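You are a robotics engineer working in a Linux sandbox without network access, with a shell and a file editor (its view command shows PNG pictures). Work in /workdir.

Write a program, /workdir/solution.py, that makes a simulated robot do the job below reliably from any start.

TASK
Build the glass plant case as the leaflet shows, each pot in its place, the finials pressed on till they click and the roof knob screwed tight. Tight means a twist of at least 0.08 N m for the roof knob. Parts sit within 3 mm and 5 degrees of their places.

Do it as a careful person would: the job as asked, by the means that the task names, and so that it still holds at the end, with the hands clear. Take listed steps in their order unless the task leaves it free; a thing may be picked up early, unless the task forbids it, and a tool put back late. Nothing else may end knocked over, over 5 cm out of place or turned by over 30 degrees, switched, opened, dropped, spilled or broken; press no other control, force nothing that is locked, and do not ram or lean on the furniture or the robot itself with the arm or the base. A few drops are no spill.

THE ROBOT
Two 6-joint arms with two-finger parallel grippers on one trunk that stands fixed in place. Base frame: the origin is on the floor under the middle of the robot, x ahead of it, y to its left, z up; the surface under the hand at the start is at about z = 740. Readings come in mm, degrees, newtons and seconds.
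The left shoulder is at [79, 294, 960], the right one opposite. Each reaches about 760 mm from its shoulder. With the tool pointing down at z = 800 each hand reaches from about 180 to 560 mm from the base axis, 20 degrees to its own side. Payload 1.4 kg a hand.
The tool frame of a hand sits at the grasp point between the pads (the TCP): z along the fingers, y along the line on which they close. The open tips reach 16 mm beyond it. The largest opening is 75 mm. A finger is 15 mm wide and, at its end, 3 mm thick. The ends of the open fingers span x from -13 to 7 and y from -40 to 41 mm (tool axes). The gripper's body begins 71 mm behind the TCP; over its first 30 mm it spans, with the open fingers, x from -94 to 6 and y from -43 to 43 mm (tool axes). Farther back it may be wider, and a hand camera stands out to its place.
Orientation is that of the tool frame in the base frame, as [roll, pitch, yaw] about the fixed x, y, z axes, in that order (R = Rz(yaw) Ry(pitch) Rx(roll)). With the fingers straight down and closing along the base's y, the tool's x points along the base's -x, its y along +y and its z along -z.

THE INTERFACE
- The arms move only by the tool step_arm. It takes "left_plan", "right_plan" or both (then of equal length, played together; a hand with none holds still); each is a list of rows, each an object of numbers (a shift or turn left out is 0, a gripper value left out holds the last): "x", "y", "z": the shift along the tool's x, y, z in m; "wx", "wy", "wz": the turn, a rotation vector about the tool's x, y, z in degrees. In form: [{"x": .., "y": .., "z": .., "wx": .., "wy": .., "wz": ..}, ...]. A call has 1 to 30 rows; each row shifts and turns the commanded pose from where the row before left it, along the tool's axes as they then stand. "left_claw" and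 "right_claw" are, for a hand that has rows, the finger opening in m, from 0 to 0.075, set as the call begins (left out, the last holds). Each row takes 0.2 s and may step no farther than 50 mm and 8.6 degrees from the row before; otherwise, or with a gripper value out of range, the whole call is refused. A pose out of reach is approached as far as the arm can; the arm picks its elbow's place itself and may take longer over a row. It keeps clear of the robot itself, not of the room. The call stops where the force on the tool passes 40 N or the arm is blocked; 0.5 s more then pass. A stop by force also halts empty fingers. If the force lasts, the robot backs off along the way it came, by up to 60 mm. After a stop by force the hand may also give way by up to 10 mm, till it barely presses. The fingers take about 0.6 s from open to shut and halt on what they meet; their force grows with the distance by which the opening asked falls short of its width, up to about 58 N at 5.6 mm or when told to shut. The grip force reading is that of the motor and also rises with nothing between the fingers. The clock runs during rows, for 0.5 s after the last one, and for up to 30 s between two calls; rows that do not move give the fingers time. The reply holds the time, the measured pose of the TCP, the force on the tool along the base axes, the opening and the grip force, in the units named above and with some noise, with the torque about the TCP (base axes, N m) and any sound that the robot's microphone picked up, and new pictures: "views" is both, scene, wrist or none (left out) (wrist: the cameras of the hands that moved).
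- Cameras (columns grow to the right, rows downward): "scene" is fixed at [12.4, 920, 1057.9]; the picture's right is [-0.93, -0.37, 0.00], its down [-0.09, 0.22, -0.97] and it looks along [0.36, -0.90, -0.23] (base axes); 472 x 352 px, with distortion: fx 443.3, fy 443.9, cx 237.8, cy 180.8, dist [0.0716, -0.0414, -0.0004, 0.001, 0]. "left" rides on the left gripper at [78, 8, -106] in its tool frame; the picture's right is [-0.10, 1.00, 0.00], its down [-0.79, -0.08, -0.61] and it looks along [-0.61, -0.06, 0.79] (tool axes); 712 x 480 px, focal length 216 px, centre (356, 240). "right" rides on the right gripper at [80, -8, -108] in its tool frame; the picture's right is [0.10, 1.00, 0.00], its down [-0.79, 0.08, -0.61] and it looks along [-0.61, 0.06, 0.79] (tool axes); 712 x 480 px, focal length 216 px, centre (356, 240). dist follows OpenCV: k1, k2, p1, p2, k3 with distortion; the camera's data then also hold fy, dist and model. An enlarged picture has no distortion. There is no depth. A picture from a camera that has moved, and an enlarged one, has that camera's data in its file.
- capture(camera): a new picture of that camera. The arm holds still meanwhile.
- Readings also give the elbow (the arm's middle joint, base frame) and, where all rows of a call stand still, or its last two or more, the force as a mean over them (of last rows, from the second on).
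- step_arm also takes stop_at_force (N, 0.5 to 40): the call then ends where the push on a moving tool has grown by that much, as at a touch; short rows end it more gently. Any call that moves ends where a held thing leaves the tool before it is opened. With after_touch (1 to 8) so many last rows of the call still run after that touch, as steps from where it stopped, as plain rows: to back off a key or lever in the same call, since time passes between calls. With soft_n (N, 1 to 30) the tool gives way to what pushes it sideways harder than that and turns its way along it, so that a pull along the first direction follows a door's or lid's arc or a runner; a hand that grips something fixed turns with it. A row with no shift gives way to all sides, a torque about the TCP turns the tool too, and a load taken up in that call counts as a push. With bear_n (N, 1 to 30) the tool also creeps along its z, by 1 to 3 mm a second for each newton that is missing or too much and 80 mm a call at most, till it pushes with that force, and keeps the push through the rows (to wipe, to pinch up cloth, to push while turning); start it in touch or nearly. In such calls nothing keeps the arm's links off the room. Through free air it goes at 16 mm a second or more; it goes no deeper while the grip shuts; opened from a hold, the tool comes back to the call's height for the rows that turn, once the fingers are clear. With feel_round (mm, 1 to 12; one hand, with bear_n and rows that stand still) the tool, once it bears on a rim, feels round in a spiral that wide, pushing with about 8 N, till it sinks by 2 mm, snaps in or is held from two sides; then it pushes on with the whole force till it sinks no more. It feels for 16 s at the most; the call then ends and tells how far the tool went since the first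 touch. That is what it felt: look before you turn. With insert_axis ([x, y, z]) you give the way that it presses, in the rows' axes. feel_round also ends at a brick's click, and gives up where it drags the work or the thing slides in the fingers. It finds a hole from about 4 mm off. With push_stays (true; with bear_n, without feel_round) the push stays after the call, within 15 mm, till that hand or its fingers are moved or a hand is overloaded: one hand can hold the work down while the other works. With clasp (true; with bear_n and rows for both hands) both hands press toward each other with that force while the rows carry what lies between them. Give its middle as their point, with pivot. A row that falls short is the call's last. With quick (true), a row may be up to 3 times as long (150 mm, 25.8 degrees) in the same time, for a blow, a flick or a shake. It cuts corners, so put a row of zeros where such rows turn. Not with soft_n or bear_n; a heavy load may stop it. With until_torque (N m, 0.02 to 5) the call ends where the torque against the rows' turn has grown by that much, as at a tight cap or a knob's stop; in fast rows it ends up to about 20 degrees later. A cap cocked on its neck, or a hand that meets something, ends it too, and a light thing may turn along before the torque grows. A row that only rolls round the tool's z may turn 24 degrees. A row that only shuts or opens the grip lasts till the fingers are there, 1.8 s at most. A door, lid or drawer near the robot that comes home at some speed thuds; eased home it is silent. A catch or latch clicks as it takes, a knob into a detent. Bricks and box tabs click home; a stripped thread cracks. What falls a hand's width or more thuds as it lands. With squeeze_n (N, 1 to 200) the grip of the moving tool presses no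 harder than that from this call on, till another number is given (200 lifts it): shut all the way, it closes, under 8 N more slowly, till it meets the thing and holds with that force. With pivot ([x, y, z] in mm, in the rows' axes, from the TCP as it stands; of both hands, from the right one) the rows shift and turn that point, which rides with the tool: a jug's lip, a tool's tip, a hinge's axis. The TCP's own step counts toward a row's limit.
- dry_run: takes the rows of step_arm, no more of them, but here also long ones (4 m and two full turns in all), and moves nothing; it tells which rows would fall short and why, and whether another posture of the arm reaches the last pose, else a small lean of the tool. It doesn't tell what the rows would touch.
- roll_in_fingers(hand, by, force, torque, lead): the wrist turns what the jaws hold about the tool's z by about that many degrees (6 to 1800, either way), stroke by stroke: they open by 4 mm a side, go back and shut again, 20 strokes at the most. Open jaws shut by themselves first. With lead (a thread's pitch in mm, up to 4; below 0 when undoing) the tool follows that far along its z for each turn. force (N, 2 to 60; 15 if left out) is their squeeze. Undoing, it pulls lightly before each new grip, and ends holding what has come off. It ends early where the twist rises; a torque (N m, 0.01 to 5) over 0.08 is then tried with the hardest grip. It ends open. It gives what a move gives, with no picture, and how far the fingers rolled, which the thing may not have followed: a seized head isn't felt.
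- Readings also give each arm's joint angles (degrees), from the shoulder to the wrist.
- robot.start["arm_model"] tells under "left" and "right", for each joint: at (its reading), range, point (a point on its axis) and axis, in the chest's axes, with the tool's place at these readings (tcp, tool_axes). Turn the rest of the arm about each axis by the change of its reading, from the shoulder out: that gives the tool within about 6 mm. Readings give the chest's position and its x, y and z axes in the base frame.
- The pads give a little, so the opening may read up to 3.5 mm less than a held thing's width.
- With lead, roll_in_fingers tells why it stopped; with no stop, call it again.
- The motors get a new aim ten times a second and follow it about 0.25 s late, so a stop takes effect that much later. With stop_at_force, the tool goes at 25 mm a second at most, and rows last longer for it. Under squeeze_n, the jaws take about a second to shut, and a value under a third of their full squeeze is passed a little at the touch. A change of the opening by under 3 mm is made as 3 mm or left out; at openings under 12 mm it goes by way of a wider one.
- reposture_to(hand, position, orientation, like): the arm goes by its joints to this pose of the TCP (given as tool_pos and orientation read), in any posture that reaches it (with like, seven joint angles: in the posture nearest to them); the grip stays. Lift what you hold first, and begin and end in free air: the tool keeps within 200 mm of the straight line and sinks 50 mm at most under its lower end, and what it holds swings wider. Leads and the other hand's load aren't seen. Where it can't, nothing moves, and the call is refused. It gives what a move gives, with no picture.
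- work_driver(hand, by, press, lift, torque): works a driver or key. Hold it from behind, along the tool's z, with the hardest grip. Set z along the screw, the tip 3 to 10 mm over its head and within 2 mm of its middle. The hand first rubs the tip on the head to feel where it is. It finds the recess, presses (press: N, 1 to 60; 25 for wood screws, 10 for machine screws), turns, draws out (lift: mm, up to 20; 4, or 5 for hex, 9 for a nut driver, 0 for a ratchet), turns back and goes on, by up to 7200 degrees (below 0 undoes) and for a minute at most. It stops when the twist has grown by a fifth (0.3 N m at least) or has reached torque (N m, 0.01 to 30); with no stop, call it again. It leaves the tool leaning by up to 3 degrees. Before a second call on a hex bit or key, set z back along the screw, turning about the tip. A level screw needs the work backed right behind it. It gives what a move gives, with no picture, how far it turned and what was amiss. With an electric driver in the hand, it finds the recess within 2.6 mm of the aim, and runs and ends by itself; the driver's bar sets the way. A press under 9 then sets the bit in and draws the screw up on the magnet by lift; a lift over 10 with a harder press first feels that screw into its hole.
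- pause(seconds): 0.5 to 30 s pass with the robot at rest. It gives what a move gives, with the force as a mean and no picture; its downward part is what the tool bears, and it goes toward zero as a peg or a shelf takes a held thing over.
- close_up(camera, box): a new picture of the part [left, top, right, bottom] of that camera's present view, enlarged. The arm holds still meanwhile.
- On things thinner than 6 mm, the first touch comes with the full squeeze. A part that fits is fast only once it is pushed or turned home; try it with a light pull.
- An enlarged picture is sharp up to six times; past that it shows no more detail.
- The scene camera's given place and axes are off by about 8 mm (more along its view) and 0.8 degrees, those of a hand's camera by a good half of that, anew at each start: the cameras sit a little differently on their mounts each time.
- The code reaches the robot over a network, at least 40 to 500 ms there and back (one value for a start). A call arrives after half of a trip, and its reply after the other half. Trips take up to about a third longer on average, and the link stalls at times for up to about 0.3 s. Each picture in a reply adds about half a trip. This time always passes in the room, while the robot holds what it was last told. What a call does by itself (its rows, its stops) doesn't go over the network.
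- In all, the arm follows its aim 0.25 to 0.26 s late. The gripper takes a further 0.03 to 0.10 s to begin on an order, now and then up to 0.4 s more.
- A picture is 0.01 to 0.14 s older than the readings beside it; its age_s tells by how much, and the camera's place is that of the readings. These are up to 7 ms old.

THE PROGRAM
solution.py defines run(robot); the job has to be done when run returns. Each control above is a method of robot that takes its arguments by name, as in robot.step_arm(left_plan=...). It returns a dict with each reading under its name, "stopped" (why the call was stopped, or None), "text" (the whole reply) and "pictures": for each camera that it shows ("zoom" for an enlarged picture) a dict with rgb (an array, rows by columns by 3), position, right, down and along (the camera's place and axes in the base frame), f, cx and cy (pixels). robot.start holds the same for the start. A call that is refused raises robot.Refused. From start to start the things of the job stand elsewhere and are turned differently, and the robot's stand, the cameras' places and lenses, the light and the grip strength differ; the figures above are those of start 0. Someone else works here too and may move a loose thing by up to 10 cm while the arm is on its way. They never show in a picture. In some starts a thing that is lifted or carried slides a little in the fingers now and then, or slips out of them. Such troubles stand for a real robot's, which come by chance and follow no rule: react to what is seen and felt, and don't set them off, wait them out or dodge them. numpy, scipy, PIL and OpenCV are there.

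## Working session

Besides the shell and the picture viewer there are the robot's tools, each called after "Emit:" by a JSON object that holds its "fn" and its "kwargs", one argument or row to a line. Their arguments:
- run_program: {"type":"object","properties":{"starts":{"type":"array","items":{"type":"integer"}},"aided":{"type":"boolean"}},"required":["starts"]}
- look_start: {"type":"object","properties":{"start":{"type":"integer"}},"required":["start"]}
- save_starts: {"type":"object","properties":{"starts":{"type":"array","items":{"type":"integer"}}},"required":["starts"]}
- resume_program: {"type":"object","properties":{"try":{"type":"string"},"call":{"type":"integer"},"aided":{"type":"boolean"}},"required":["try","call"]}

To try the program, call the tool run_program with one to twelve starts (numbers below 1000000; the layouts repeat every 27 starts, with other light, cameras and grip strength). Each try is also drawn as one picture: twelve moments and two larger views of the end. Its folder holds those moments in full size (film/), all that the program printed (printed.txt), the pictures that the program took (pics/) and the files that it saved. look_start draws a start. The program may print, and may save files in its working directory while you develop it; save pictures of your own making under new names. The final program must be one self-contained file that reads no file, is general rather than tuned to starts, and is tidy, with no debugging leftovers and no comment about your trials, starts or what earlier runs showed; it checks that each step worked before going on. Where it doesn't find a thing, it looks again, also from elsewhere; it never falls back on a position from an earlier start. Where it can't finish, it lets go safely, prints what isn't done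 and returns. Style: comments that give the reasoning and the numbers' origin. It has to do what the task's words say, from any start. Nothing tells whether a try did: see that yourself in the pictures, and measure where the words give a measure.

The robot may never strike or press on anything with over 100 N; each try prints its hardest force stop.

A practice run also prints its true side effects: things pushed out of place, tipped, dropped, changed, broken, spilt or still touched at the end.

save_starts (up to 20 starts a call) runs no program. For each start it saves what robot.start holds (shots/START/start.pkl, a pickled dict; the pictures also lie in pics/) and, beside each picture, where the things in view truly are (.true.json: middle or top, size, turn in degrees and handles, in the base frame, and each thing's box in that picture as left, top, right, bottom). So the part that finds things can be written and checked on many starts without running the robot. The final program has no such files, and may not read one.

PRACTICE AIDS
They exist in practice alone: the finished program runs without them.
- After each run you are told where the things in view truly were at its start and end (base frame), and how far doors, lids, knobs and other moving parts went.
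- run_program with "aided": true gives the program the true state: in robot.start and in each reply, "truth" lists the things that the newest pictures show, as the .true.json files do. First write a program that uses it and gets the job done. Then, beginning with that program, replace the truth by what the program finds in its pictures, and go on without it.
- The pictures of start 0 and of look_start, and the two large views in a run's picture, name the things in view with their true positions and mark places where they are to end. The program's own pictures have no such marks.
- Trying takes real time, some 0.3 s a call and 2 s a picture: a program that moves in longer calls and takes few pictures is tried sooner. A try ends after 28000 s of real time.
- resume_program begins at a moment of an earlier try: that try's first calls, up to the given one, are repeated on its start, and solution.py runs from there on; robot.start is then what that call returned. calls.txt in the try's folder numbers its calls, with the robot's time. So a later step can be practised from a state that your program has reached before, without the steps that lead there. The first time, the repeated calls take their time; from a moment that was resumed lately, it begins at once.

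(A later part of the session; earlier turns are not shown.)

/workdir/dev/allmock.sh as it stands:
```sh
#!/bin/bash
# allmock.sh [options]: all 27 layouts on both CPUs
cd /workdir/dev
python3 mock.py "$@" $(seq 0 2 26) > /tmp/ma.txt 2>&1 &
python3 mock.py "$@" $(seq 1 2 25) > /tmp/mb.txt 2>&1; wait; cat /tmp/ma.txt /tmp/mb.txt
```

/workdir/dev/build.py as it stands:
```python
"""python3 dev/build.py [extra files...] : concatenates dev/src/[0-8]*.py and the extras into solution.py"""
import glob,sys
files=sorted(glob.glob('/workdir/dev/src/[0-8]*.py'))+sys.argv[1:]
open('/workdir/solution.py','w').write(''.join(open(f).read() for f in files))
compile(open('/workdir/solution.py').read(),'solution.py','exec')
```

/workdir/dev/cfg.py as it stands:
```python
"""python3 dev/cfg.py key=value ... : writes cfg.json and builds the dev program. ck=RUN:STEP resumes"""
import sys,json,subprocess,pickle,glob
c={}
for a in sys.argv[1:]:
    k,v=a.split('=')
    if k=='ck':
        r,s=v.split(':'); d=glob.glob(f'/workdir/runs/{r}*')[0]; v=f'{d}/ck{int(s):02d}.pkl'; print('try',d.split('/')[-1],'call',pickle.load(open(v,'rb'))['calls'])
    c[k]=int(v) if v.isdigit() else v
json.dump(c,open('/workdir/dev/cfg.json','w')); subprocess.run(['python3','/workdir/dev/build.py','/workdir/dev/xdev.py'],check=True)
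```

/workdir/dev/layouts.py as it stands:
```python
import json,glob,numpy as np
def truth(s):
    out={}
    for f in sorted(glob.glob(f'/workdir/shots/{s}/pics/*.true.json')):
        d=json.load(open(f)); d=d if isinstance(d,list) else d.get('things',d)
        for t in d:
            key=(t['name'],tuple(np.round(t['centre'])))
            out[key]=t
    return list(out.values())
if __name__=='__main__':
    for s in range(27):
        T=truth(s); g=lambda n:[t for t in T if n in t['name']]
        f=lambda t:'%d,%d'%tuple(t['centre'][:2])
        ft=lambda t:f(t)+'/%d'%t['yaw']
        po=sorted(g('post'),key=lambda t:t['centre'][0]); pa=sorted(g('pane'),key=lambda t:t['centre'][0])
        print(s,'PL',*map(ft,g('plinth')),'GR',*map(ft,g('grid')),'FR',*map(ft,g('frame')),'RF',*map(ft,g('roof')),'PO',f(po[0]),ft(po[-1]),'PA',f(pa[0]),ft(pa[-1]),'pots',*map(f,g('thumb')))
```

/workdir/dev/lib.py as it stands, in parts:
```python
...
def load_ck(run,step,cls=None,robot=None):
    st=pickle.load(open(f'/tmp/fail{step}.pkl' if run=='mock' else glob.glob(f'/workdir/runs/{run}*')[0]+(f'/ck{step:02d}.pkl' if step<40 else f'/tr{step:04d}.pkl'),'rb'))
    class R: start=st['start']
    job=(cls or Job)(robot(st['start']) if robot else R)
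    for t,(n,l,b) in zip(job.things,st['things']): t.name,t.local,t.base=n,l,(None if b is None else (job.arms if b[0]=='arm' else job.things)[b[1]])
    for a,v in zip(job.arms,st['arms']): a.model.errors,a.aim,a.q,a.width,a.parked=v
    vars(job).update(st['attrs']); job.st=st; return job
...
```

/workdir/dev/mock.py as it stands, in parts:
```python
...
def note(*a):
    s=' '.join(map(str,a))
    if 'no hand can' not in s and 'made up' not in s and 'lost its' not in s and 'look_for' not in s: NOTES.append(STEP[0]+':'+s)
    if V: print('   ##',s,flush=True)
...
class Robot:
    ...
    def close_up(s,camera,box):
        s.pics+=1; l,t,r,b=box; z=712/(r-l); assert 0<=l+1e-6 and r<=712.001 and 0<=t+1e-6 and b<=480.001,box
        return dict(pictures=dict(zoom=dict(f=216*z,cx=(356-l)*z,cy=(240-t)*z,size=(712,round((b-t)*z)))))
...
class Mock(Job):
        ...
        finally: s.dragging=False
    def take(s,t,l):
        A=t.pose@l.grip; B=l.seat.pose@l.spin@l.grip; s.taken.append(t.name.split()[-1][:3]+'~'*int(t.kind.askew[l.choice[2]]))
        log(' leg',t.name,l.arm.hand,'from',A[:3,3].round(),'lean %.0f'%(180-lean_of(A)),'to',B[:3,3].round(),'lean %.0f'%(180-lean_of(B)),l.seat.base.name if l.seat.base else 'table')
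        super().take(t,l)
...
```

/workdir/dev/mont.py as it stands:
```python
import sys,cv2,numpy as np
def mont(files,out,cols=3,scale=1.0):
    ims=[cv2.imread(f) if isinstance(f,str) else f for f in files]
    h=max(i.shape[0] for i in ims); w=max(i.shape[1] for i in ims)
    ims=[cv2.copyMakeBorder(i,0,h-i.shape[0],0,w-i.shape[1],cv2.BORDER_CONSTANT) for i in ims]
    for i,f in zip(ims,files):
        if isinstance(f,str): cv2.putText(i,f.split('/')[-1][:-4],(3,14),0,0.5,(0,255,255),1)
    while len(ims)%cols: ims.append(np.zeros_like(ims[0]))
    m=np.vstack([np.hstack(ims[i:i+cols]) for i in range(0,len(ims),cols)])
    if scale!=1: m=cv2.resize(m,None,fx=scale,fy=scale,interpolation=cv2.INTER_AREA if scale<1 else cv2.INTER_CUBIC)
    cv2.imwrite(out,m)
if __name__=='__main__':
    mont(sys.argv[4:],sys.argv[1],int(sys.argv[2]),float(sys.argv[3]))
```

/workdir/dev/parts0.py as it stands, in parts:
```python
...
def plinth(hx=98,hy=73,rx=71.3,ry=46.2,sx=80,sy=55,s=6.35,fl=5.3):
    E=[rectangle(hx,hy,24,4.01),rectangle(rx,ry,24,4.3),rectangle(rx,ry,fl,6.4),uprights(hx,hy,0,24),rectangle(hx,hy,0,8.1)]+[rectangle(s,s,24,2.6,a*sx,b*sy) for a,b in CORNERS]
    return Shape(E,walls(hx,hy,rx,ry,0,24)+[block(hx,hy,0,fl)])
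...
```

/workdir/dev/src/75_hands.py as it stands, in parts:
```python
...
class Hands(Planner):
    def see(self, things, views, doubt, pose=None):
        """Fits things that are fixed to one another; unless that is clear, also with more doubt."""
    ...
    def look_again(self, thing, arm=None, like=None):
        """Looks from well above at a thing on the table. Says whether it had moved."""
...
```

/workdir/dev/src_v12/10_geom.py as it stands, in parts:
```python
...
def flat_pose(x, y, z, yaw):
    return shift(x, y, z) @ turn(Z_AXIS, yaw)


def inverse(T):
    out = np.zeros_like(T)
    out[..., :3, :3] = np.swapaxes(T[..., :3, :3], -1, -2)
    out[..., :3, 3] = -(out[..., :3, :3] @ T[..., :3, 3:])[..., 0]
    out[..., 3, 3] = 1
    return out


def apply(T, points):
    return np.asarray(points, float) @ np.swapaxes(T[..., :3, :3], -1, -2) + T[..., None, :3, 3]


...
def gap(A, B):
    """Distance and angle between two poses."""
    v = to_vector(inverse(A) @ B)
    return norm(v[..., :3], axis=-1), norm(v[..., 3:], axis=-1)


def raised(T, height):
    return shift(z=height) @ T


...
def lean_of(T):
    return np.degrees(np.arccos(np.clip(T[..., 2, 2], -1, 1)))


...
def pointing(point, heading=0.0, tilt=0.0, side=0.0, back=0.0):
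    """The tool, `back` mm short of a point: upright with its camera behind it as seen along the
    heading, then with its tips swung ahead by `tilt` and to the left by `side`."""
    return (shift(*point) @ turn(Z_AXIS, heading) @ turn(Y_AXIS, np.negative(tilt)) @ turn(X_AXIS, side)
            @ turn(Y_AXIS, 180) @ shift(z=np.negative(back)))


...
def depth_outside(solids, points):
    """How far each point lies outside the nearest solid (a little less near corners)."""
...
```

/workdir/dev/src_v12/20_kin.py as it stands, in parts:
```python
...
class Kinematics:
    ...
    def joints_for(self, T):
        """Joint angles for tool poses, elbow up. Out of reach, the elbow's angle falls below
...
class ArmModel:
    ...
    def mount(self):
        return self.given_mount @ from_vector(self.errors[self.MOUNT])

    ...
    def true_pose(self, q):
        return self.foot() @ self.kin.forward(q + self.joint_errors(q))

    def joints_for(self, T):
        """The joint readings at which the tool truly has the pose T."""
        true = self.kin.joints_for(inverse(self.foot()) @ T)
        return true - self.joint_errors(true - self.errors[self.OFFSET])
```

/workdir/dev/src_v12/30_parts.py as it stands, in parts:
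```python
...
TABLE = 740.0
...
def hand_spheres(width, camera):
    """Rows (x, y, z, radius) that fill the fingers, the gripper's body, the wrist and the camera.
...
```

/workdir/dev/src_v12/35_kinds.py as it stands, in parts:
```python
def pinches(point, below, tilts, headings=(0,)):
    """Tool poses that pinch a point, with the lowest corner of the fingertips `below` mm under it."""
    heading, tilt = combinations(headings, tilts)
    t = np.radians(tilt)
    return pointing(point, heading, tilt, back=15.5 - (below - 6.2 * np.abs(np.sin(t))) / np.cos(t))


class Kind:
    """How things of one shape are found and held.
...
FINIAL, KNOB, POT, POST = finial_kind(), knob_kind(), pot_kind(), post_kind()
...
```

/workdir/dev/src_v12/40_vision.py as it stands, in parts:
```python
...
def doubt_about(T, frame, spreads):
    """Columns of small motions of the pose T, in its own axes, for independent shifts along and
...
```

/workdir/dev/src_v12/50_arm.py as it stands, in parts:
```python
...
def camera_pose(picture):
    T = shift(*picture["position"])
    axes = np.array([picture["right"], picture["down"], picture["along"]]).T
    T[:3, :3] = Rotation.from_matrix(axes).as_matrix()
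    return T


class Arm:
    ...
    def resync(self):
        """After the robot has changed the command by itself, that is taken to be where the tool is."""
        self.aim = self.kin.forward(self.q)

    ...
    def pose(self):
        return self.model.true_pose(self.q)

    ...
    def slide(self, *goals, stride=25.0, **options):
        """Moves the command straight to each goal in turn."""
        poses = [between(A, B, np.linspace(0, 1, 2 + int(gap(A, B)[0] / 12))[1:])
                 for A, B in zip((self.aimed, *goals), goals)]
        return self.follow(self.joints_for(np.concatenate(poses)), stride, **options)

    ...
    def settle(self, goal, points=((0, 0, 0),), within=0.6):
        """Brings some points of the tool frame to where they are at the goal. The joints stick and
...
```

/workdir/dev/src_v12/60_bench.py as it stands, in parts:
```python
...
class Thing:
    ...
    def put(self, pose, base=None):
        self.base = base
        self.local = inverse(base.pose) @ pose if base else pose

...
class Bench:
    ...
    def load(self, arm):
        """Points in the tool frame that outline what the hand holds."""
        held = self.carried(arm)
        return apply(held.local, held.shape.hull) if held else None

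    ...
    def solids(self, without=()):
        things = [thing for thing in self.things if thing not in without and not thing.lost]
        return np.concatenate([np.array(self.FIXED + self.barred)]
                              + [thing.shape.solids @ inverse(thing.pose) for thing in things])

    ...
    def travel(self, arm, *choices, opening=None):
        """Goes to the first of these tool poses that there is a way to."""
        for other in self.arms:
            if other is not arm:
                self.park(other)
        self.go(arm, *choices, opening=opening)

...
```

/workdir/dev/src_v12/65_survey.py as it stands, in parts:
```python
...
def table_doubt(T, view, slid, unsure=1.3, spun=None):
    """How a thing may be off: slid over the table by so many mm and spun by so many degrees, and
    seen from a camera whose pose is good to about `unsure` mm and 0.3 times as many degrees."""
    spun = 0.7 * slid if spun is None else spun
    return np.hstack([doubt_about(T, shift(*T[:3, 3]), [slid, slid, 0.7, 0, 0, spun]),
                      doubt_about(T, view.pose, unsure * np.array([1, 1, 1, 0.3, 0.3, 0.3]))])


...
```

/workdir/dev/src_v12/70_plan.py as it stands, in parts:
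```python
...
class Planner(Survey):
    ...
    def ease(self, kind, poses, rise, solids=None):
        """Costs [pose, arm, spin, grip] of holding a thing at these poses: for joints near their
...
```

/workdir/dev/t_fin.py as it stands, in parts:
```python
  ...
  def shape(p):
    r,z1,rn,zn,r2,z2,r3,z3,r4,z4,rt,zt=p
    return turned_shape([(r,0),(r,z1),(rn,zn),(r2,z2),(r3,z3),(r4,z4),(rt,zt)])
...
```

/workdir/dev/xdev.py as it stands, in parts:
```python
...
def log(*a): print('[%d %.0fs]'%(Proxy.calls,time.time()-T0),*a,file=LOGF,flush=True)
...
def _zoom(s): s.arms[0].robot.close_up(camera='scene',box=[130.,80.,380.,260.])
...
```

```bash
cd /workdir/dev; R=../runs/070_start156; grep -v "hardest press" $R/trace.txt | grep -v "fit#" | cut -c1-170 | sed -n 4,75p; python3 mont.py /tmp/m.png 3 0.75 $R/pics/{587,589,606,610,615,622}_zoom.png; grep -l "hardest press of base" ../runs/*/trace.txt | wc -l; grep -h "hardest press of base" ../runs/*/trace.txt | sed 's/.*so far: //' | sort | uniq -c
```

```text
[497 532s] right [479.58 114.41 916.12] False 24.0
[499 535s]       mv 21 at [ 227.66 -513.64 1005.89] lag [ 2.6  -3.5  -4.16] rot 0.4 F [ 1.9 -1.7  1.5] w 24.0 Tz 0.01
[500 536s]  leg finial left from [469. 139. 904.] lean 15 to [469. 139. 904.] lean 15 plinth
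[501 538s]       mv 14 at [463.69 138.49 934.54] lag [ 2.36 -0.51  1.47] rot 0.5 F [-1.3  0.3  0.4] w 28.3 Tz -0.04
[503 539s]       mv 4 at [474.83 141.91 910.15] lag [3.97 1.21 2.3 ] rot 0.5 F [ 0.  -0.8  0.4] w 28.3 Tz 0.01
[504 540s]       mv 2 at [471.22 141.3  906.25] lag [3.14 1.44 0.04] rot 0.6 F [ 3.6 -0.9 -0.3] w 28.3 Tz 0.0
[505 541s]       mv 1 at [472.35 140.79 907.79] lag [4.26 0.93 1.58] rot 0.5 F [-1.6  1.2 -0.2] w 13.9 Tz 0.01
[506 543s]       mv 3 at [472.55 139.94 906.07] lag [4.49 0.07 3.84] rot 0.5 F [ 4.2 -1.8  7.1] w 13.9 Tz -0.03
[507 545s]       mv 3 at [473.34 139.86 905.06] lag [ 5.46 -0.61  6.8 ] rot 0.9 F [ 1.2 -1.  10.9] w 13.9 Tz -0.03
[508 547s]       mv 3 at [474.54 140.08 903.61] lag [ 7.44 -1.07  9.28] rot 1.3 F [-2.7  1.2 14.9] w 13.9 Tz 0.0
[509 549s]       mv 3 at [474.5  140.85 902.84] lag [ 9.03 -0.79 12.43] rot 2.1 F [ 0.2  0.5 20.9] w 13.7 Tz 0.0
[510 551s]       mv 3 at [474.61 140.28 901.76] lag [10.81 -1.36 15.23] rot 2.6 F [-2.9  1.4 22.7] w 13.7 Tz 0.01
[511 553s]       mv 3 at [472.9  140.29 899.99] lag [10.85 -1.74 17.33] rot 2.8 F [-2.   0.7 26.2] w 13.7 Tz -0.02
[512 554s]       mv 3 at [472.86 140.8  896.55] lag [11.31 -1.58 17.83] rot 2.8 F [-0.5  0.9 27. ] w 13.7 Tz 0.02
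[513 556s]       mv 3 at [472.87 139.85 894.52] lag [11.74 -2.52 19.75] rot 3.1 F [-2.7  2.  29.7] w 13.7 Tz -0.04
[514 558s]       mv 3 at [475.54 139.28 903.45] lag [4.79 0.44 9.94] rot 0.9 F [-5.3  2.8 14.5] w 13.7 Tz 0.03
[515 561s]       mv 7 at [471.14 139.6  931.46] lag [ 3.78  0.68 -0.86] rot 0.6 F [-0.3 -0.1 -1.7] w 23.8 Tz 0.0
[515 561s]   level frame
[516 562s]   FRAME LEAN 6.5
[517 564s]       mv 12 at [338.71  40.65 938.98] lag [ 3.31 -0.65 -1.6 ] rot 0.6 F [ 2.3 -1.3 -0.5] w 0.0 Tz 0.05
[518 566s]       mv 4 at [336.65  41.98 910.54] lag [ 0.01 -0.01 -0.01] rot 0.0 F [-1.9  1.3  1.9] w 0.0 Tz 0.02
[519 567s]       mv 4 at [336.49  39.31 938.09] lag [ 1.1  -1.99 -2.5 ] rot 0.2 F [-0.5  0.1 -0.8] w 0.0 Tz 0.0
[520 568s]   FRAME LEAN 10.0
[521 570s]       mv 17 at [ 224.39  510.43 1007.95] lag [-0.6   0.47 -2.06] rot 0.3 F [2.2 2.9 1. ] w 0.0 Tz -0.04
[522 572s]       mv 17 at [422.3    7.05 943.77] lag [-0.11 -1.01  3.31] rot 0.3 F [-1.  -1.4 -0.5] w 0.0 Tz 0.01
[523 575s]       mv 4 at [423.57   7.62 909.31] lag [ 1.16 -0.32 10.83] rot 1.1 F [-1.5 -1.4 15.5] w 0.0 Tz 0.01
[524 577s]       mv 4 at [422.54   7.44 939.87] lag [ 0.13 -0.51 -0.61] rot 0.6 F [-0.2  0.  -1.1] w 0.0 Tz 0.01
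[525 578s]   FRAME LEAN 7.3
[526 580s]       mv 17 at [ 222.91 -509.77 1006.79] lag [-2.13  0.4  -3.23] rot 0.2 F [ 0.5 -1.1  0. ] w 0.0 Tz 0.0
[527 582s]       mv 17 at [487.97  93.02 941.35] lag [ 1.58 -1.33  0.8 ] rot 0.2 F [-0.7  1.1  0.9] w 0.0 Tz 0.04
[528 585s]       mv 4 at [486.29  91.7  900.55] lag [-0.11 -2.63  2.01] rot 0.3 F [-1.4  1.5  4.3] w 0.0 Tz 0.01
[529 587s]       mv 4 at [487.55  92.36 936.77] lag [ 1.16 -1.97 -3.77] rot 0.3 F [-0.3 -0.1  0.3] w 0.0 Tz -0.02
[529 587s]   level done
[529 587s]  leg finial left from [467. 136. 904.] lean 30 to [472. 145. 904.] lean 30 plinth
[530 588s]       mv 15 at [455.97 126.65 928.85] lag [ 1.63 -1.57 -1.16] rot 0.2 F [-4.3  3.1 -0.8] w 29.0 Tz -0.06
[532 590s]       mv 6 at [457.5  115.25 928.43] lag [ 0.56 -1.13 -0.66] rot 0.5 F [-1.9  1.4 -0.3] w 29.0 Tz 0.01
[533 591s]       mv 4 at [469.51 130.95 905.13] lag [ 1.04 -1.19 -1.19] rot 0.3 F [ 2.  -2.2  2.6] w 29.0 Tz 0.0
[534 593s]       mv 2 at [469.21 130.85 905.41] lag [ 1.46 -2.13 -1.76] rot 0.6 F [ 3.  -3.2  1. ] w 29.0 Tz 0.0
[535 595s]       mv 2 at [468.26 132.91 905.57] lag [ 1.02 -0.97 -2.26] rot 0.2 F [ 2.4 -3.1  0.3] w 29.0 Tz -0.01
[536 597s]       mv 1 at [468.25 133.01 905.26] lag [ 1.01 -0.87 -2.57] rot 0.4 F [ 2.3 -2.2  0.8] w 13.9 Tz 0.01
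[537 599s]       mv 3 at [469.56 133.62 904.79] lag [ 2.33 -0.27  0.95] rot 0.8 F [ 3.3 -5.6  3.7] w 13.9 Tz -0.03
[538 600s]       mv 3 at [469.48 133.24 903.96] lag [ 3.19 -0.23  4.1 ] rot 1.3 F [ 0.4 -0.4  6.6] w 13.9 Tz -0.01
[539 602s]       mv 3 at [470.76 134.33 903.04] lag [5.38 1.04 7.14] rot 2.0 F [-1.5 -1.1  8.6] w 13.9 Tz -0.05
[540 604s]       mv 3 at [470.6  134.05 902.21] lag [ 7.05  1.74 10.24] rot 2.7 F [-1.6 -0.3 12.1] w 13.9 Tz -0.02
[541 606s]       mv 3 at [470.31 134.67 901.37] lag [ 8.5   3.19 13.29] rot 4.0 F [-2.6 -0.4 14.9] w 13.9 Tz -0.01
[542 608s]       mv 3 at [470.47 135.36 900.3 ] lag [10.3   5.21 16.04] rot 4.8 F [-1.6 -4.2 20.8] w 13.9 Tz 0.0
[543 610s]       mv 3 at [469.97 135.17 900.07] lag [11.51  6.89 19.63] rot 5.8 F [-1.  -3.9 21.3] w 13.9 Tz -0.04
[544 612s]       mv 3 at [468.65 135.68 897.97] lag [11.62  9.16 21.3 ] rot 6.6 F [-2.2 -3.  24.7] w 13.9 Tz 0.01
[545 614s]       mv 3 at [469.18 135.18 897.06] lag [12.61 10.82 24.15] rot 7.4 F [-4.  -1.6 26.6] w 13.9 Tz 0.0
[546 616s]       mv 3 at [469.46 135.39 895.1 ] lag [13.64 12.93 25.94] rot 8.2 F [-2.2 -4.2 27.8] w 13.9 Tz 0.02
[547 618s]       mv 3 at [468.8  135.71 892.64] lag [13.9  15.34 27.21] rot 8.8 F [-1.4 -4.7 28.8] w 13.9 Tz 0.01
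[548 620s]       mv 3 at [469.6  136.03 891.18] lag [15.25 17.84 29.48] rot 9.7 F [-3.2 -4.3 32.3] w 13.9 Tz 0.01
[549 623s]       mv 5 at [472.48 136.78 900.93] lag [3.61 0.06 9.16] rot 1.9 F [-3.6 -2.9 13.5] w 13.9 Tz 0.0
[550 626s]       mv 7 at [460.01 121.03 920.87] lag [ 0.17  0.63 -1.81] rot 0.2 F [-2.1  2.7 -1.7] w 24.0 Tz 0.01
[550 626s]   level frame
[551 627s]   FRAME LEAN 0.4
[551 627s]   level done
[551 627s]  leg finial left from [471. 137. 904.] lean 15 to [470. 137. 904.] lean 15 plinth
[552 631s]       mv 22 at [468.78 129.4  933.07] lag [ 1.75 -0.79  0.  ] rot 0.3 F [-3.3  2.1 -0.4] w 29.0 Tz -0.02
[554 633s]       mv 4 at [471.33 135.08 904.55] lag [-0.13 -1.19 -0.89] rot 0.4 F [ 1.2 -1.2  0.5] w 29.0 Tz -0.02
[555 633s]       mv 2 at [470.62 136.18 904.11] lag [-0.93 -0.92 -1.97] rot 0.1 F [ 2.3 -2.5  1.8] w 29.0 Tz 0.01
[556 634s]       mv 1 at [471.61 136.56 905.19] lag [ 0.06 -0.55 -0.89] rot 0.1 F [-1.   1.3  0.7] w 13.7 Tz 0.05
[557 636s]       mv 3 at [471.8  136.37 903.61] lag [ 0.27 -0.74  1.52] rot 0.2 F [-2.7  2.   1.7] w 13.7 Tz 0.04
[558 638s]       mv 3 at [473.3  138.29 902.8 ] lag [1.92 1.03 4.69] rot 1.5 F [ 2.4 -3.7  6.8] w 13.7 Tz 0.01
[559 640s]       mv 3 at [473.63 138.79 901.98] lag [3.5  2.82 7.82] rot 2.4 F [ 2.  -4.6  9.1] w 13.7 Tz 0.05
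[560 642s]       mv 3 at [473.62 138.51 900.66] lag [ 5.03  4.17 10.41] rot 3.3 F [-2.1 -1.1 10.8] w 13.7 Tz 0.02
[561 644s]       mv 3 at [472.3  137.61 899.59] lag [ 5.28  4.72 13.2 ] rot 3.5 F [-1.4 -2.1 13.9] w 13.7 Tz 0.02
[562 646s]       mv 3 at [472.52 137.39 901.9 ] lag [-0.41 -0.88  1.93] rot 0.1 F [-5.9  2.   3.4] w 13.7 Tz -0.01
[563 650s]       mv 7 at [470.04 130.83 928.93] lag [ 1.37  0.94 -1.78] rot 0.3 F [-1.   1.2 -0.8] w 23.8 Tz 0.01
[563 650s]   level frame
[564 651s]   FRAME LEAN 1.5
[564 651s]   level done
1
      1 35 N', "stopped in row 4 (left hand): the force on the tool changed by as much as was asked; the commanded pose now lies on the row's line, as far along as the tool got"]
     94 35 N']
```

View /tmp/m.png

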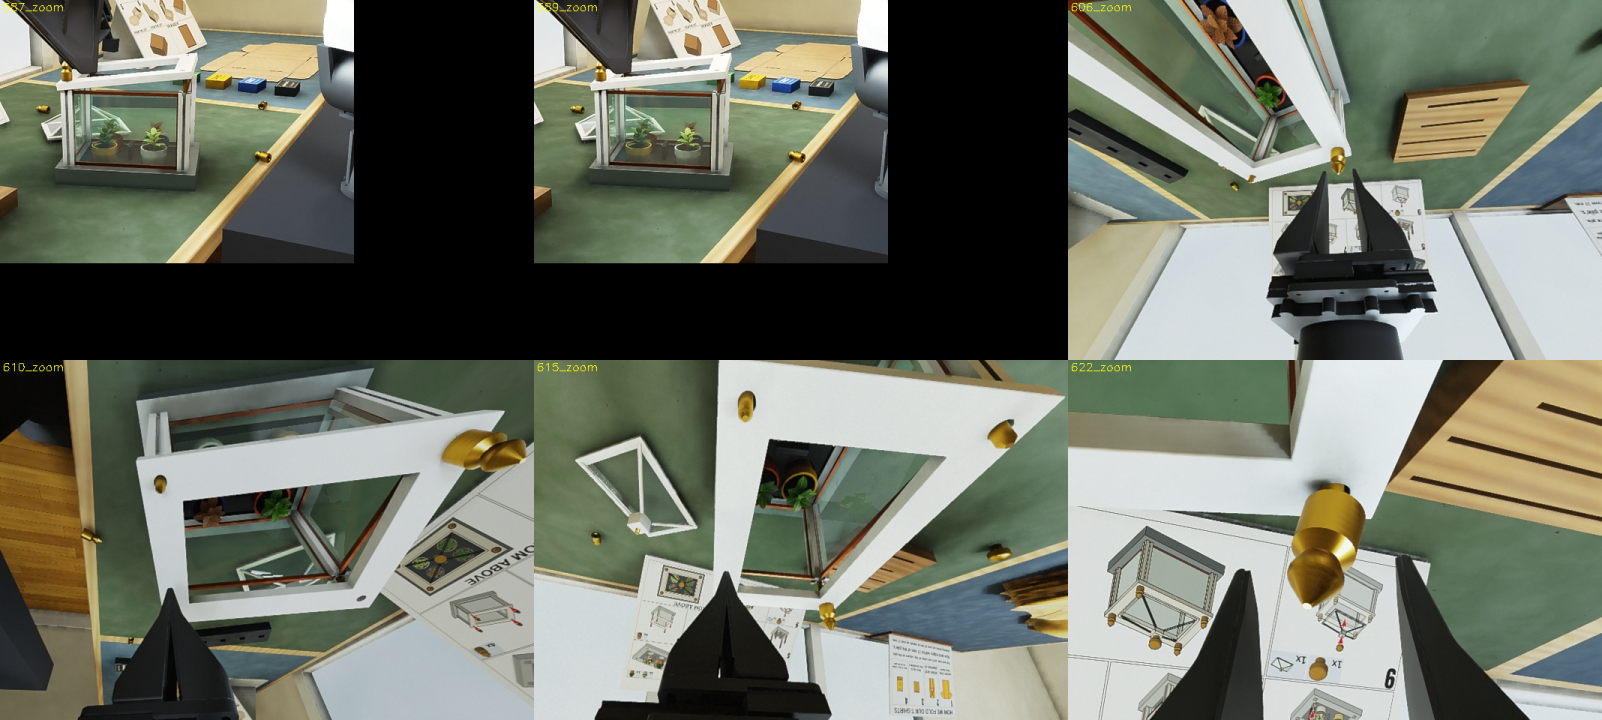

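```bash
cd /workdir/dev; grep -n -B2 -A32 "def hand_spheres" src/*.py | cut -d- -f3- | cut -c1-150; cat > /tmp/t.py <<'E'
from lib import *
import json
job=load_ck('069_start156',18); job.plinth.put(flat_pose(426,57.5,740,-162)); arm=job.arms[1]
for n in (572,575):
    d=json.load(open(f'/workdir/runs/068_start156/pics/{n}_zoom.json'))
    read=camera_pose(d)@inverse(arm.model.given_mount); q=arm.kin.joints_for(read); T=arm.model.true_pose(q)
    print(n,'tcp',T[:3,3],'lean',180-lean_of(T),'cam',(T@arm.model.mount())[:3,3])
    sp=hand_spheres(14,tuple(arm.model.given_mount[:3,3]))
    for dz in (0,-10,-20,-23,-27):
        c=apply(raised(T,dz),sp[:,:3]); r=depth_outside(job.solids(job.finials),c)-sp[:,3]
        far=norm(sp[:,:3],axis=1)>60; i=np.flatnonzero(far)[r[far].argmin()]
        print('  dz',dz,'tips %.1f'%r[~far].min(),'far %.1f'%r[i],sp[i],c[i])
E
./py /tmp/t.py
```

```text
@functools.cache
src/30_parts.py:176:def hand_spheres(width, camera):
    """Rows (x, y, z, radius) that fill the fingers, the gripper's body, the wrist and the camera.
    They grow away from the fingertips, by what a turn of 2 degrees would move them."""
    rows, z = [], 14.0
    while z > -70:
        back, thick = (np.interp(-z, -FINGER[:, 0], FINGER[:, k]) for k in (1, 2))
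        r = thick / 2
        for x in np.linspace(6.3 - r, back + r, int((6.3 - back) / max(1.5 * r, 3)) + 1):
            rows += [(x, s * (width / 2 + r), z, r) for s in (1, -1)]
        z -= max(1.4 * r, 3)
    rows += [(x, y, -86, 16) for x in np.linspace(-80, -8, 5) for y in np.linspace(-40, 40, 5)]
    rows += [(-88, y, -60, 12) for y in (-30, -10, 10, 30)]  # the fingers' heels
    rows += [(-44, 0, z, 36) for z in (-120, -150, -180)] + [(-85, 0, -135, 25)]
    rows += [(camera[0] + 6, camera[1], camera[2] - 8, 16)]
    rows = np.array(rows + [(x, camera[1], -125, 10) for x in (0, 18, 36, 54)])
    rows[:, 3] += 0.035 * np.hypot(rows[:, 0], rows[:, 2] - 10)
    return rows
572 tcp [471.99 125.15 919.01] lean 57.9773716657955 cam [486.39  -8.46 911.8 ]
  dz 0 tips 10.8 far 3.1 [  85.14   -9.35 -116.07   21.32] [489.17 -17.68 908.4 ]
  dz -10 tips 0.8 far 2.7 [  85.14   -9.35 -116.07   21.32] [489.17 -17.68 898.4 ]
  dz -20 tips -0.8 far 2.7 [  85.14   -9.35 -116.07   21.32] [489.17 -17.68 888.4 ]
  dz -23 tips -1.2 far 2.7 [  85.14   -9.35 -116.07   21.32] [489.17 -17.68 885.4 ]
  dz -27 tips -5.2 far 2.7 [  85.14   -9.35 -116.07   21.32] [489.17 -17.68 881.4 ]
575 tcp [473.25 133.31 921.82] lean 56.18105350874421 cam [490.77  -0.09 918.61]
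  dz 0 tips 12.4 far 10.0 [  85.14   -9.35 -116.07   21.32] [493.41  -9.38 915.3 ]
  dz -10 tips 4.0 far -0.0 [  85.14   -9.35 -116.07   21.32] [493.41  -9.38 905.3 ]
  dz -20 tips -2.7 far -3.9 [  85.14   -9.35 -116.07   21.32] [493.41  -9.38 895.3 ]
  dz -23 tips -3.0 far -3.9 [  85.14   -9.35 -116.07   21.32] [493.41  -9.38 892.3 ]
  dz -27 tips -3.7 far -3.9 [  85.14   -9.35 -116.07   21.32] [493.41  -9.38 888.3 ]
```

```bash
cd /workdir/dev; python3 - <<'E'
s=open('mock.py').read()
s=s.replace('''    def take(s,t,l):
''','''    def tight(s,t,l,T,what):
        sp=hand_spheres(round(l.opening),tuple(l.arm.model.given_mount[:3,3])); sp=sp[norm(sp[:,:3],axis=1)>58]
        r=depth_outside(s.solids([t])[1:],apply(T,sp[:,:3]))-sp[:,3]; i=r.argmin()
        if OPT.get('tight') and r[i]<7: note('%s%s%s l%.0f %.0f'%(what,t.name.split()[-1][:3],'C' if sp[i,0]>70 else 'b' if sp[i,0]>-5 else 'B',180-lean_of(T),r[i]))
    def take(s,t,l):
        s.tight(t,l,t.pose@l.grip,'<'); s.tight(t,l,l.seat.pose@l.spin@l.grip,'>')
''',1)
open('mock.py','w').write(s)
E
time ./allmock.sh tight=1 > /tmp/all0.txt; cut -c1-260 /tmp/all0.txt | sed 's/| sim.*| gri/| gri/; s/| sim.*| fra/| fra/'
```

```text
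0 OK | sim 1104 pics 135 cpu 34 site [340.  36.] -1 rack 0 drags plin | fin8 gri1 pot4 pos4 pan4 fra1 roo1 kno1
      2:<griB l8 3 ; 3:<potB l0 5 ; 12:<panB l19 4 ; 13:<panB l19 4 ; 14:<panB l23 4 ; 14:>panB l23 4 ; 15:>panB l23 4 ; 18:<finB l20 5 ; 18:<finC l45 7
2 OK | fra2 gri1 pot4 kno2 pos5 pan4 fin6 roo1
      12:drag hits plinth ; 12:<panB l25 3 ; 13:<panB l19 4 ; 14:<panB l23 4 ; 14:>panB l23 4 ; 15:drag hits plinth ; 15:>panB l23 4 ; 18:<finC l35 5
4 OK | sim 1245 pics 153 cpu 39 site [360. 108.] 177 rack 0 drags plin fram pane pane | kno2 pot5 gri1 roo2 fra2 fin7 pos4 pan4
      7:<fraC l44 5 ; 7:<finC l46 3 ; 12:<panB l19 4 ; 13:<panB l19 4 ; 14:<panB l23 4 ; 14:>panB l23 4 ; 15:>panB l23 4 ; 18:<finC l20 5 ; 19:<finB l31 4
6 OK | fra2 pot5 gri1 pos4 pan4 fin8 roo1 kno1
      12:<panB l25 3 ; 13:<panB l19 4 ; 14:<panB l27 2 ; 14:>panB l27 4 ; 15:>panB l23 4 ; 21:<finB l35 3
8 OK | gri2 pot4 pos4 pan4 fra1 fin7 roo1 kno1
      12:<panB l25 3 ; 13:<panB l19 4 ; 14:<panB l27 2 ; 14:>panB l27 4 ; 15:>panB l23 4 ; 18:>finB l40 2
10 OK | gri1 pot4 pos4 pan4 fra1 fin8 roo1 kno1
      12:<panB l19 4 ; 13:<panB l19 4 ; 14:<panB l23 4 ; 14:>panB l23 4 ; 15:>panB l23 4 ; 23:<knob l15 0
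12 OK | gri1 pot4 kno2 pos4 pan4 fra1 fin7 roo2
      12:<panB l25 3 ; 13:<panB l19 4 ; 14:<panB l27 2 ; 14:>panB l27 4 ; 15:>panB l27 4 ; 18:<finC l50 -1 ; 18:room left -5 knob [ 356. -237.  785.]
14 OK | gri1 pot4 fin7 pos4 pan4 fra1 roo1 kno1
      12:<panB l19 4 ; 13:<panB l19 4 ; 14:<panB l23 4 ; 14:>panB l23 4 ; 15:>panB l23 4 ; 18:>finC l59 3
16 OK | gri1 pot4 kno2 pos4 pan4 fra1 fin~1 fin6 roo1
      12:<panB l25 3 ; 13:<panB l19 4 ; 14:<panB l27 2 ; 14:>panB l27 4 ; 15:>panB l23 4 ; 18:<finB l20 5
18 OK | sim 1108 pics 134 cpu 33 site [380.  84.] -1 rack 0 drags plin | pot5 gri1 pos4 pan4 fra1 fin7 roo1 kno1
      8:<posB l56 6 ; 12:<panB l19 4 ; 13:<panB l19 4 ; 14:<panC l23 3 ; 14:>panB l23 4 ; 15:>panB l23 4 ; 19:<finC l45 -1 ; 21:<finB l46 5 ; 21:<finB l31 6
20 OK | sim 1084 pics 134 cpu 34 site [340. -36.] 180 rack 0 drags plin | kno2 gri1 pot4 pos4 pan4 fra1 fin6 fin~1 roo1
      2:<griC l8 6 ; 12:<panB l25 3 ; 13:<panB l19 4 ; 14:<panB l27 2 ; 14:>panB l27 4 ; 15:>panB l23 4 ; 18:<finB l20 4 ; 19:<finB l31 6 ; 20:<finC l50 3 ; 21:<finC l45 5
22 OK | gri1 pot4 kno2 pos4 pan4 fra1 fin7 roo1
      6:<potB l30 -1 ; 12:<panB l19 4 ; 13:<panB l19 4 ; 14:<panC l23 2 ; 14:>panB l23 4 ; 15:>panB l23 4
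24 OK | gri1 pot5 pos4 pan4 fra1 fin8 roo1 kno1
      12:<panB l19 4 ; 13:<panB l19 4 ; 14:<panB l23 4 ; 14:>panB l23 4 ; 15:>panB l23 4 ; 19:<finB l31 1
26 OK | sim 1215 pics 149 cpu 52 site [360. 108.] 85 rack 0 drags plin pane pane | kno2 pot6 gri1 pos4 pan4 fra1 fin7 fin~1 roo1
      12:<panB l19 4 ; 13:<panB l19 4 ; 14:<panB l23 4 ; 14:>panB l23 4 ; 15:>panB l23 4 ; 19:<finB l0 7 ; 20:<finC l45 4
1 OK | sim 1151 pics 141 cpu 42 site [360.  84.] 95 rack 0 drags plin pane pane | kno2 pot5 fin6 gri1 pos4 pan4 fra1 roo1
      12:<panB l19 4 ; 13:<panB l19 4 ; 14:<panB l23 4 ; 14:>panB l23 4 ; 15:>panB l23 4 ; 19:<finB l31 -1 ; 20:>finB l40 2 ; 21:<finB l50 5
3 OK | gri1 pot4 pos4 pan4 fra1 fin7 fin~1 roo1 kno1
      12:<panB l19 4 ; 13:<panB l19 4 ; 14:<panB l27 2 ; 14:>panB l27 4 ; 15:>panB l23 4 ; 18:>finB l30 -0 ; 18:<finB l50 4 ; 19:<finB l31 1 ; 23:<knob l15 4
5 OK | fra2 pot5 gri1 pos4 kno2 pan4 fin6 roo1
      12:<panB l19 4 ; 13:<panB l19 4 ; 14:<panB l23 4 ; 14:>panB l23 4 ; 15:>panB l23 4 ; 20:>finB l40 2
7 OK | sim 1133 pics 140 cpu 28 site [380.  36.] -170 rack 0 drags plin pane pane | kno2 gri1 pot4 pos4 pan4 fra1 fin7 roo1
      12:<panB l19 4 ; 13:<panB l19 4 ; 14:<panB l23 4 ; 14:>panB l23 4 ; 15:>panB l23 4 ; 20:<finB l50 5 ; 21:<finB l31 6
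9 OK | sim 1149 pics 142 cpu 32 site [380.  12.] 90 rack 0 drags plin pane pane | pot6 gri1 pos4 pan4 fra1 fin5 roo2 kno1
      12:<panB l25 3 ; 13:<panB l19 4 ; 14:<panB l27 2 ; 14:>panB l27 4 ; 15:>panB l23 4 ; 18:<finB l31 2 ; 18:>finC l59 4 ; 19:<finC l45 2
11 OK | sim 1069 pics 131 cpu 31 site [296.  67.] 119 rack 0 drags | pot5 gri1 pos4 pan4 fra1 fin7 roo1 kno1
      12:<panB l19 4 ; 13:<panB l19 4 ; 14:<panB l23 4 ; 14:>panB l23 4 ; 15:>panB l23 4 ; 18:<finC l45 0 ; 21:<finB l20 5
13 OK | sim 1178 pics 144 cpu 35 site [380.  84.] -2 rack 0 drags plin pane pane | pot5 gri1 pos4 pan4 fra1 fin7 roo1 kno2
      12:<panB l19 4 ; 13:<panB l19 4 ; 14:<panB l27 2 ; 14:>panB l27 4 ; 15:>panB l23 4 ; 21:<finC l46 3
15 OK | gri1 pot5 pos4 pan4 fra1 fin6 fin~1 roo1 kno1
      6:<potb l48 7 ; 12:<panB l25 3 ; 13:<panB l25 3 ; 14:<panB l27 2 ; 14:>panB l27 4 ; 15:>panB l27 4 ; 18:>finB l40 2 ; 19:<finC l50 5 ; 23:<knoB l40 4
17 OK | gri1 pot4 kno2 pos4 pan4 fra1 fin7 roo1
      12:<panB l19 4 ; 13:<panB l19 4 ; 14:<panB l23 4 ; 14:>panB l23 4 ; 15:>panB l23 4 ; 18:<finB l31 3 ; 21:<finC l20 6
19 OK | gri1 pot4 pos4 pan4 fra1 fin8 roo1 kno1
      5:>potC l30 4 ; 6:>potB l15 5 ; 12:<panB l19 4 ; 13:<panB l19 4 ; 14:<panB l23 4 ; 14:>panB l23 4 ; 15:>panB l23 4 ; 18:<finB l31 3 ; 21:<finB l0 6
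21 OK | gri1 pot5 pos4 pan4 fra1 fin7 fin~1 roo1 kno1
      12:<panB l25 3 ; 13:<panB l19 4 ; 14:<panB l27 2 ; 14:>panB l27 4 ; 15:>panB l23 4
23 OK | gri1 pot4 pos4 pan4 fra1 fin7 roo1 kno1
      12:<panB l25 3 ; 13:<panB l19 4 ; 14:<panB l27 2 ; 14:>panB l27 4 ; 15:>panB l23 4 ; 18:>finB l40 2 ; 21:<finB l50 7
25 OK | gri1 pot4 pos4 pan4 fra1 fin7 roo2 kno1
      8:<posB l46 6 ; 12:<panB l19 4 ; 13:<panB l19 4 ; 14:<panB l23 4 ; 14:>panB l23 4 ; 15:<panC l23 3 ; 15:>panB l23 4 ; 21:<finC l50 -1
real	7m49.308s
user	14m10.966s
sys	0m2.418s
```

```bash
cd /workdir/dev; cat > /tmp/x.py <<'E'
rob=job.arms[0].robot; R=rob.robot.start
for a in job.arms: a.note(R); a.resync(); a.parked=gap(a.pose,pointing((225,510*a.side,1010),50*a.side))[0]<40
zoom=lambda:rob.close_up(camera='scene',box=[170.,120.,370.,260.])
pin=min(job.pins,key=lambda s:norm(s.pose[:2,3]-(486,134)))
finial=min(job.finials,key=lambda t:min(norm(t.middle-(*arm.kin.base,TABLE)) for arm in job.arms))
finial.put(pin.pose,job.plinth)
job.look_again(job.plinth); log('plinth',job.plinth.pose[:3,3])
PIN=Kind(FINIAL.shape,24,0,30,[pinches((0,0,11),0,(-15,0,15,30))])
frame=job.frame; flat=frame.pose; arm=next(a for a in job.arms if not a.parked)
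for _ in range(3):
    view=arm.view(frame.middle,frame.shape.radius+25)
    doubt=np.hstack([table_doubt(flat,view,1.0),doubt_about(flat,pin.pose,[0,0,0.5,2.5,2.5,0])])
    seen=job.see([frame],[view],doubt)
    if lean_of(seen)<2: break
    rises=[(seen@inverse(flat)@p.pose-p.pose)[2,3] for p in job.pins]; log('rises',np.round(rises))
    top=job.pins[np.argmax(rises)]
    costs=job.ease(PIN,top.pose,30,job.solids([frame]))[0]
    i,s,g=np.unravel_index(costs.argmin(),costs.shape); arm=job.arms[i]; tool=top.pose@PIN.spins[s]@PIN.grips[g]
    frame.put(seen,job.plinth); job.travel(arm,raised(tool,30),opening=0); frame.put(flat,job.plinth)
    arm.settle(raised(tool,25)); arm.view(top.pose[:3,3],50)
    arm.slide(raised(arm.aimed,-28),stop_at_force=20); zoom(); arm.slide(raised(tool,30))
zoom()
E
python3 cfg.py ck=069_start156:18 extra=/tmp/x.py moves=1
```

```text
try 069_start156 call 497
```

Emit:
{"fn": "resume_program", "kwargs": {
  "try": "068_start156",
  "call": 537
}}

```text
start 156: the program ran to its end; ended at 885 s after 31 calls; force stops 0; side effects: none; picture: runs/071_start156/film.png
truly, at the start (base frame, mm): case plinth middle [516.0, 116.0, 752.0], turned -174.0 degrees; pot grid middle [329.0, 233.0, 758.0], turned -83.0 degrees; orange thumb pot middle [305.0, 455.0, 773.0], turned 23.0 degrees; blue thumb pot middle [443.0, 417.0, 773.0], turned -42.0 degrees; yellow thumb pot middle [429.0, 303.0, 773.0], turned -105.0 degrees; white thumb pot middle [680.0, 407.0, 773.0], turned 42.0 degrees; corner post middle [522.0, -321.0, 819.0], turned -68.0 degrees; corner post middle [565.0, -304.0, 819.0], turned -68.0 degrees; corner post middle [607.0, -286.0, 819.0], turned -68.0 degrees; corner post middle [650.0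, -269.0, 819.0], turned -68.0 degrees; short pane middle [506.0, 335.0, 799.0], turned -87.0 degrees; short pane middle [542.0, 337.0, 799.0], turned -87.0 degrees; long pane middle [578.0, 339.0, 799.0], turned -87.0 degrees; long pane middle [614.0, 341.0, 799.0], turned -87.0 degrees; top frame middle [387.0, -145.0, 745.0], turned 94.0 degrees; glazed roof middle [580.0, -73.0, 775.0], turned -140.0 degrees
truly, at the end (base frame, mm): case plinth middle [426.0, 57.0, 752.0], turned -162.0 degrees; pot grid middle [427.0, 58.0, 764.0], turned -162.0 degrees; orange thumb pot middle [467.0, 48.0, 779.0], turned -30.0 degrees; blue thumb pot middle [400.0, 26.0, 779.0], turned 87.0 degrees; yellow thumb pot middle [455.0, 88.0, 779.0], turned 67.0 degrees; white thumb pot middle [385.0, 68.0, 779.0], turned -134.0 degrees; corner post middle [486.0, 134.0, 821.0], turned -72.0 degrees; corner post middle [519.0, 30.0, 821.0], turned -72.0 degrees; corner post middle [333.0, 85.0, 821.0], turned -72.0 degrees; corner post middle [366.0, -20.0, 821.0], turned -72.0 degrees; short pane middle [350.0, 32.0, 818.0], turned 107.0 degrees; short pane middle [503.0, 81.0, 818.0], turned -72.0 degrees; long pane middle [411.0, 110.0, 818.0], turned 18.0 degrees; long pane middle [444.0, 5.0, 818.0], turned -162.0 degrees; top frame middle [427.0, 59.0, 890.0], turned 18.0 degrees; glazed roof middle [580.0, -73.0, 775.0], turned -140.0 degrees
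reached step 18 calls 528 real 31 cpu 2
```

```bash
cd /workdir/dev; R=../runs/071_start156; grep -v "None \['hardest press" $R/trace.txt | grep -v "fit#" | cut -c1-150 | sed -n 3,75p; python3 mont.py /tmp/m.png 4 0.6 $(ls $R/pics/*.png | sort -V | tail -11)
```

```text
[498 4s]       mv 19 at [417.55 -16.8  945.61] lag [ 0.35 -1.92 -1.76] rot 0.7 F [3.8 1.3 1.1] w 24.0 Tz 0.01
[499 5s]   look [413.  63. 752.]
[499 5s]     judge plinth 0.96 [416.02  62.46 741.25] [0.33 0.33 0.33]
[499 5s] plinth [415.99  62.41 740.  ]
[500 7s]   FRAME LEAN 6.8
[500 7s] rises [ 3. 22. 23.  4.]
[501 8s]       mv 11 at [353.03 -17.78 940.03] lag [ 0.16 -1.72 -1.53] rot 0.7 F [ 0.3 -0.3 -0.8] w 0.0 Tz -0.02
[502 8s]       mv 2 at [353.55 -15.54 939.07] lag [ 0.78 -0.69 -0.03] rot 0.6 F [ 0.4 -0.3  0.7] w 0.0 Tz 0.08
[503 9s]       mv 2 at [352.87 -16.78 937.13] lag [ 0.56 -1.56 -0.19] rot 0.6 F [1.9 1.3 0.5] w 0.0 Tz 0.01
[504 9s]       mv 2 at [352.87 -16.88 937.13] lag [ 0.54 -2.16  0.23] rot 0.8 F [ 0.3  0.8 -0.5] w 0.0 Tz -0.01
[505 10s]       mv 2 at [353.25 -16.11 936.27] lag [ 0.91 -1.96 -0.21] rot 0.7 F [ 1.1  0.8 -0.2] w 0.0 Tz -0.01
[507 13s]   ! step_arm stopped in row 4 (right hand): the force on the tool changed by as much as was asked; the commanded pose now lies on the row's 
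[507 13s]       mv 4 at [355.41 -15.86 922.61] lag [-0.06 -0.05  0.04] rot 0.0 F [-1.9 -2.5  3.4] w 0.0 Tz -0.03
[509 15s]       mv 3 at [353.96 -16.82 938.42] lag [ 1.08 -0.74 -3.12] rot 0.2 F [-1.4 -2.7 -0.8] w 0.0 Tz 0.01
[510 16s]   FRAME LEAN 6.9
[510 16s] rises [ 2. 21. 21.  2.]
[511 17s]       mv 2 at [353.96 -16.82 938.42] lag [ 1.08 -0.74 -3.12] rot 0.2 F [-2.8 -3.2 -0.1] w 0.0 Tz -0.01
[512 17s]       mv 2 at [352.95 -15.76 938.19] lag [ 0.83 -0.2  -2.02] rot 0.4 F [ 0.3 -0.2  1. ] w 0.0 Tz 0.03
[513 18s]       mv 2 at [351.89 -16.62 936.32] lag [-0.19 -0.86 -2.73] rot 0.4 F [ 2.3  2.3 -0.2] w 0.0 Tz 0.01
[514 18s]       mv 2 at [352.48 -15.81 937.18] lag [-0.3  -0.43 -2.02] rot 0.3 F [2.  0.6 0.6] w 0.0 Tz 0.04
[516 21s]   ! step_arm stopped in row 4 (right hand): the force on the tool changed by as much as was asked; the commanded pose now lies on the row's 
[516 21s]       mv 4 at [353.84 -15.3  922.71] lag [-0.05 -0.05  0.04] rot 0.0 F [-2.5 -3.9  1.2] w 0.0 Tz -0.02
[518 23s]       mv 3 at [352.67 -15.75 939.86] lag [-0.21  0.34 -1.68] rot 0.2 F [-1.1 -2.1 -1. ] w 0.0 Tz -0.01
[519 24s]   FRAME LEAN 6.9
[519 24s] rises [ 2. 21. 21.  2.]
[520 25s]       mv 2 at [352.77 -15.65 939.86] lag [-0.11  0.44 -1.68] rot 0.2 F [-2.  -2.2 -0.8] w 0.0 Tz 0.02
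[521 25s]       mv 2 at [352.58 -16.91 936.71] lag [-0.39 -0.53 -2.5 ] rot 0.4 F [-0.2 -1.4 -0.3] w 0.0 Tz 0.02
[522 26s]       mv 2 at [353.27 -15.36 937.41] lag [ 0.08  0.44 -1.67] rot 0.3 F [-4.3 -3.8 -1.5] w 0.0 Tz 0.01
[523 26s]       mv 2 at [352.38 -16.11 936.12] lag [-0.54  0.18 -2.34] rot 0.5 F [2.8 1.2 0.1] w 0.0 Tz 0.01
[525 29s]   ! step_arm stopped in row 4 (right hand): the force on the tool changed by as much as was asked; the commanded pose now lies on the row's 
[525 29s]       mv 4 at [354.53 -14.67 922.65] lag [-0.05 -0.05  0.04] rot 0.0 F [-2.6 -3.6  2.4] w 0.0 Tz -0.01
[527 31s]       mv 3 at [352.78 -16.02 940.02] lag [-0.1   0.06 -1.53] rot 0.4 F [-1.1 -2.  -1. ] w 0.0 Tz 0.02
```

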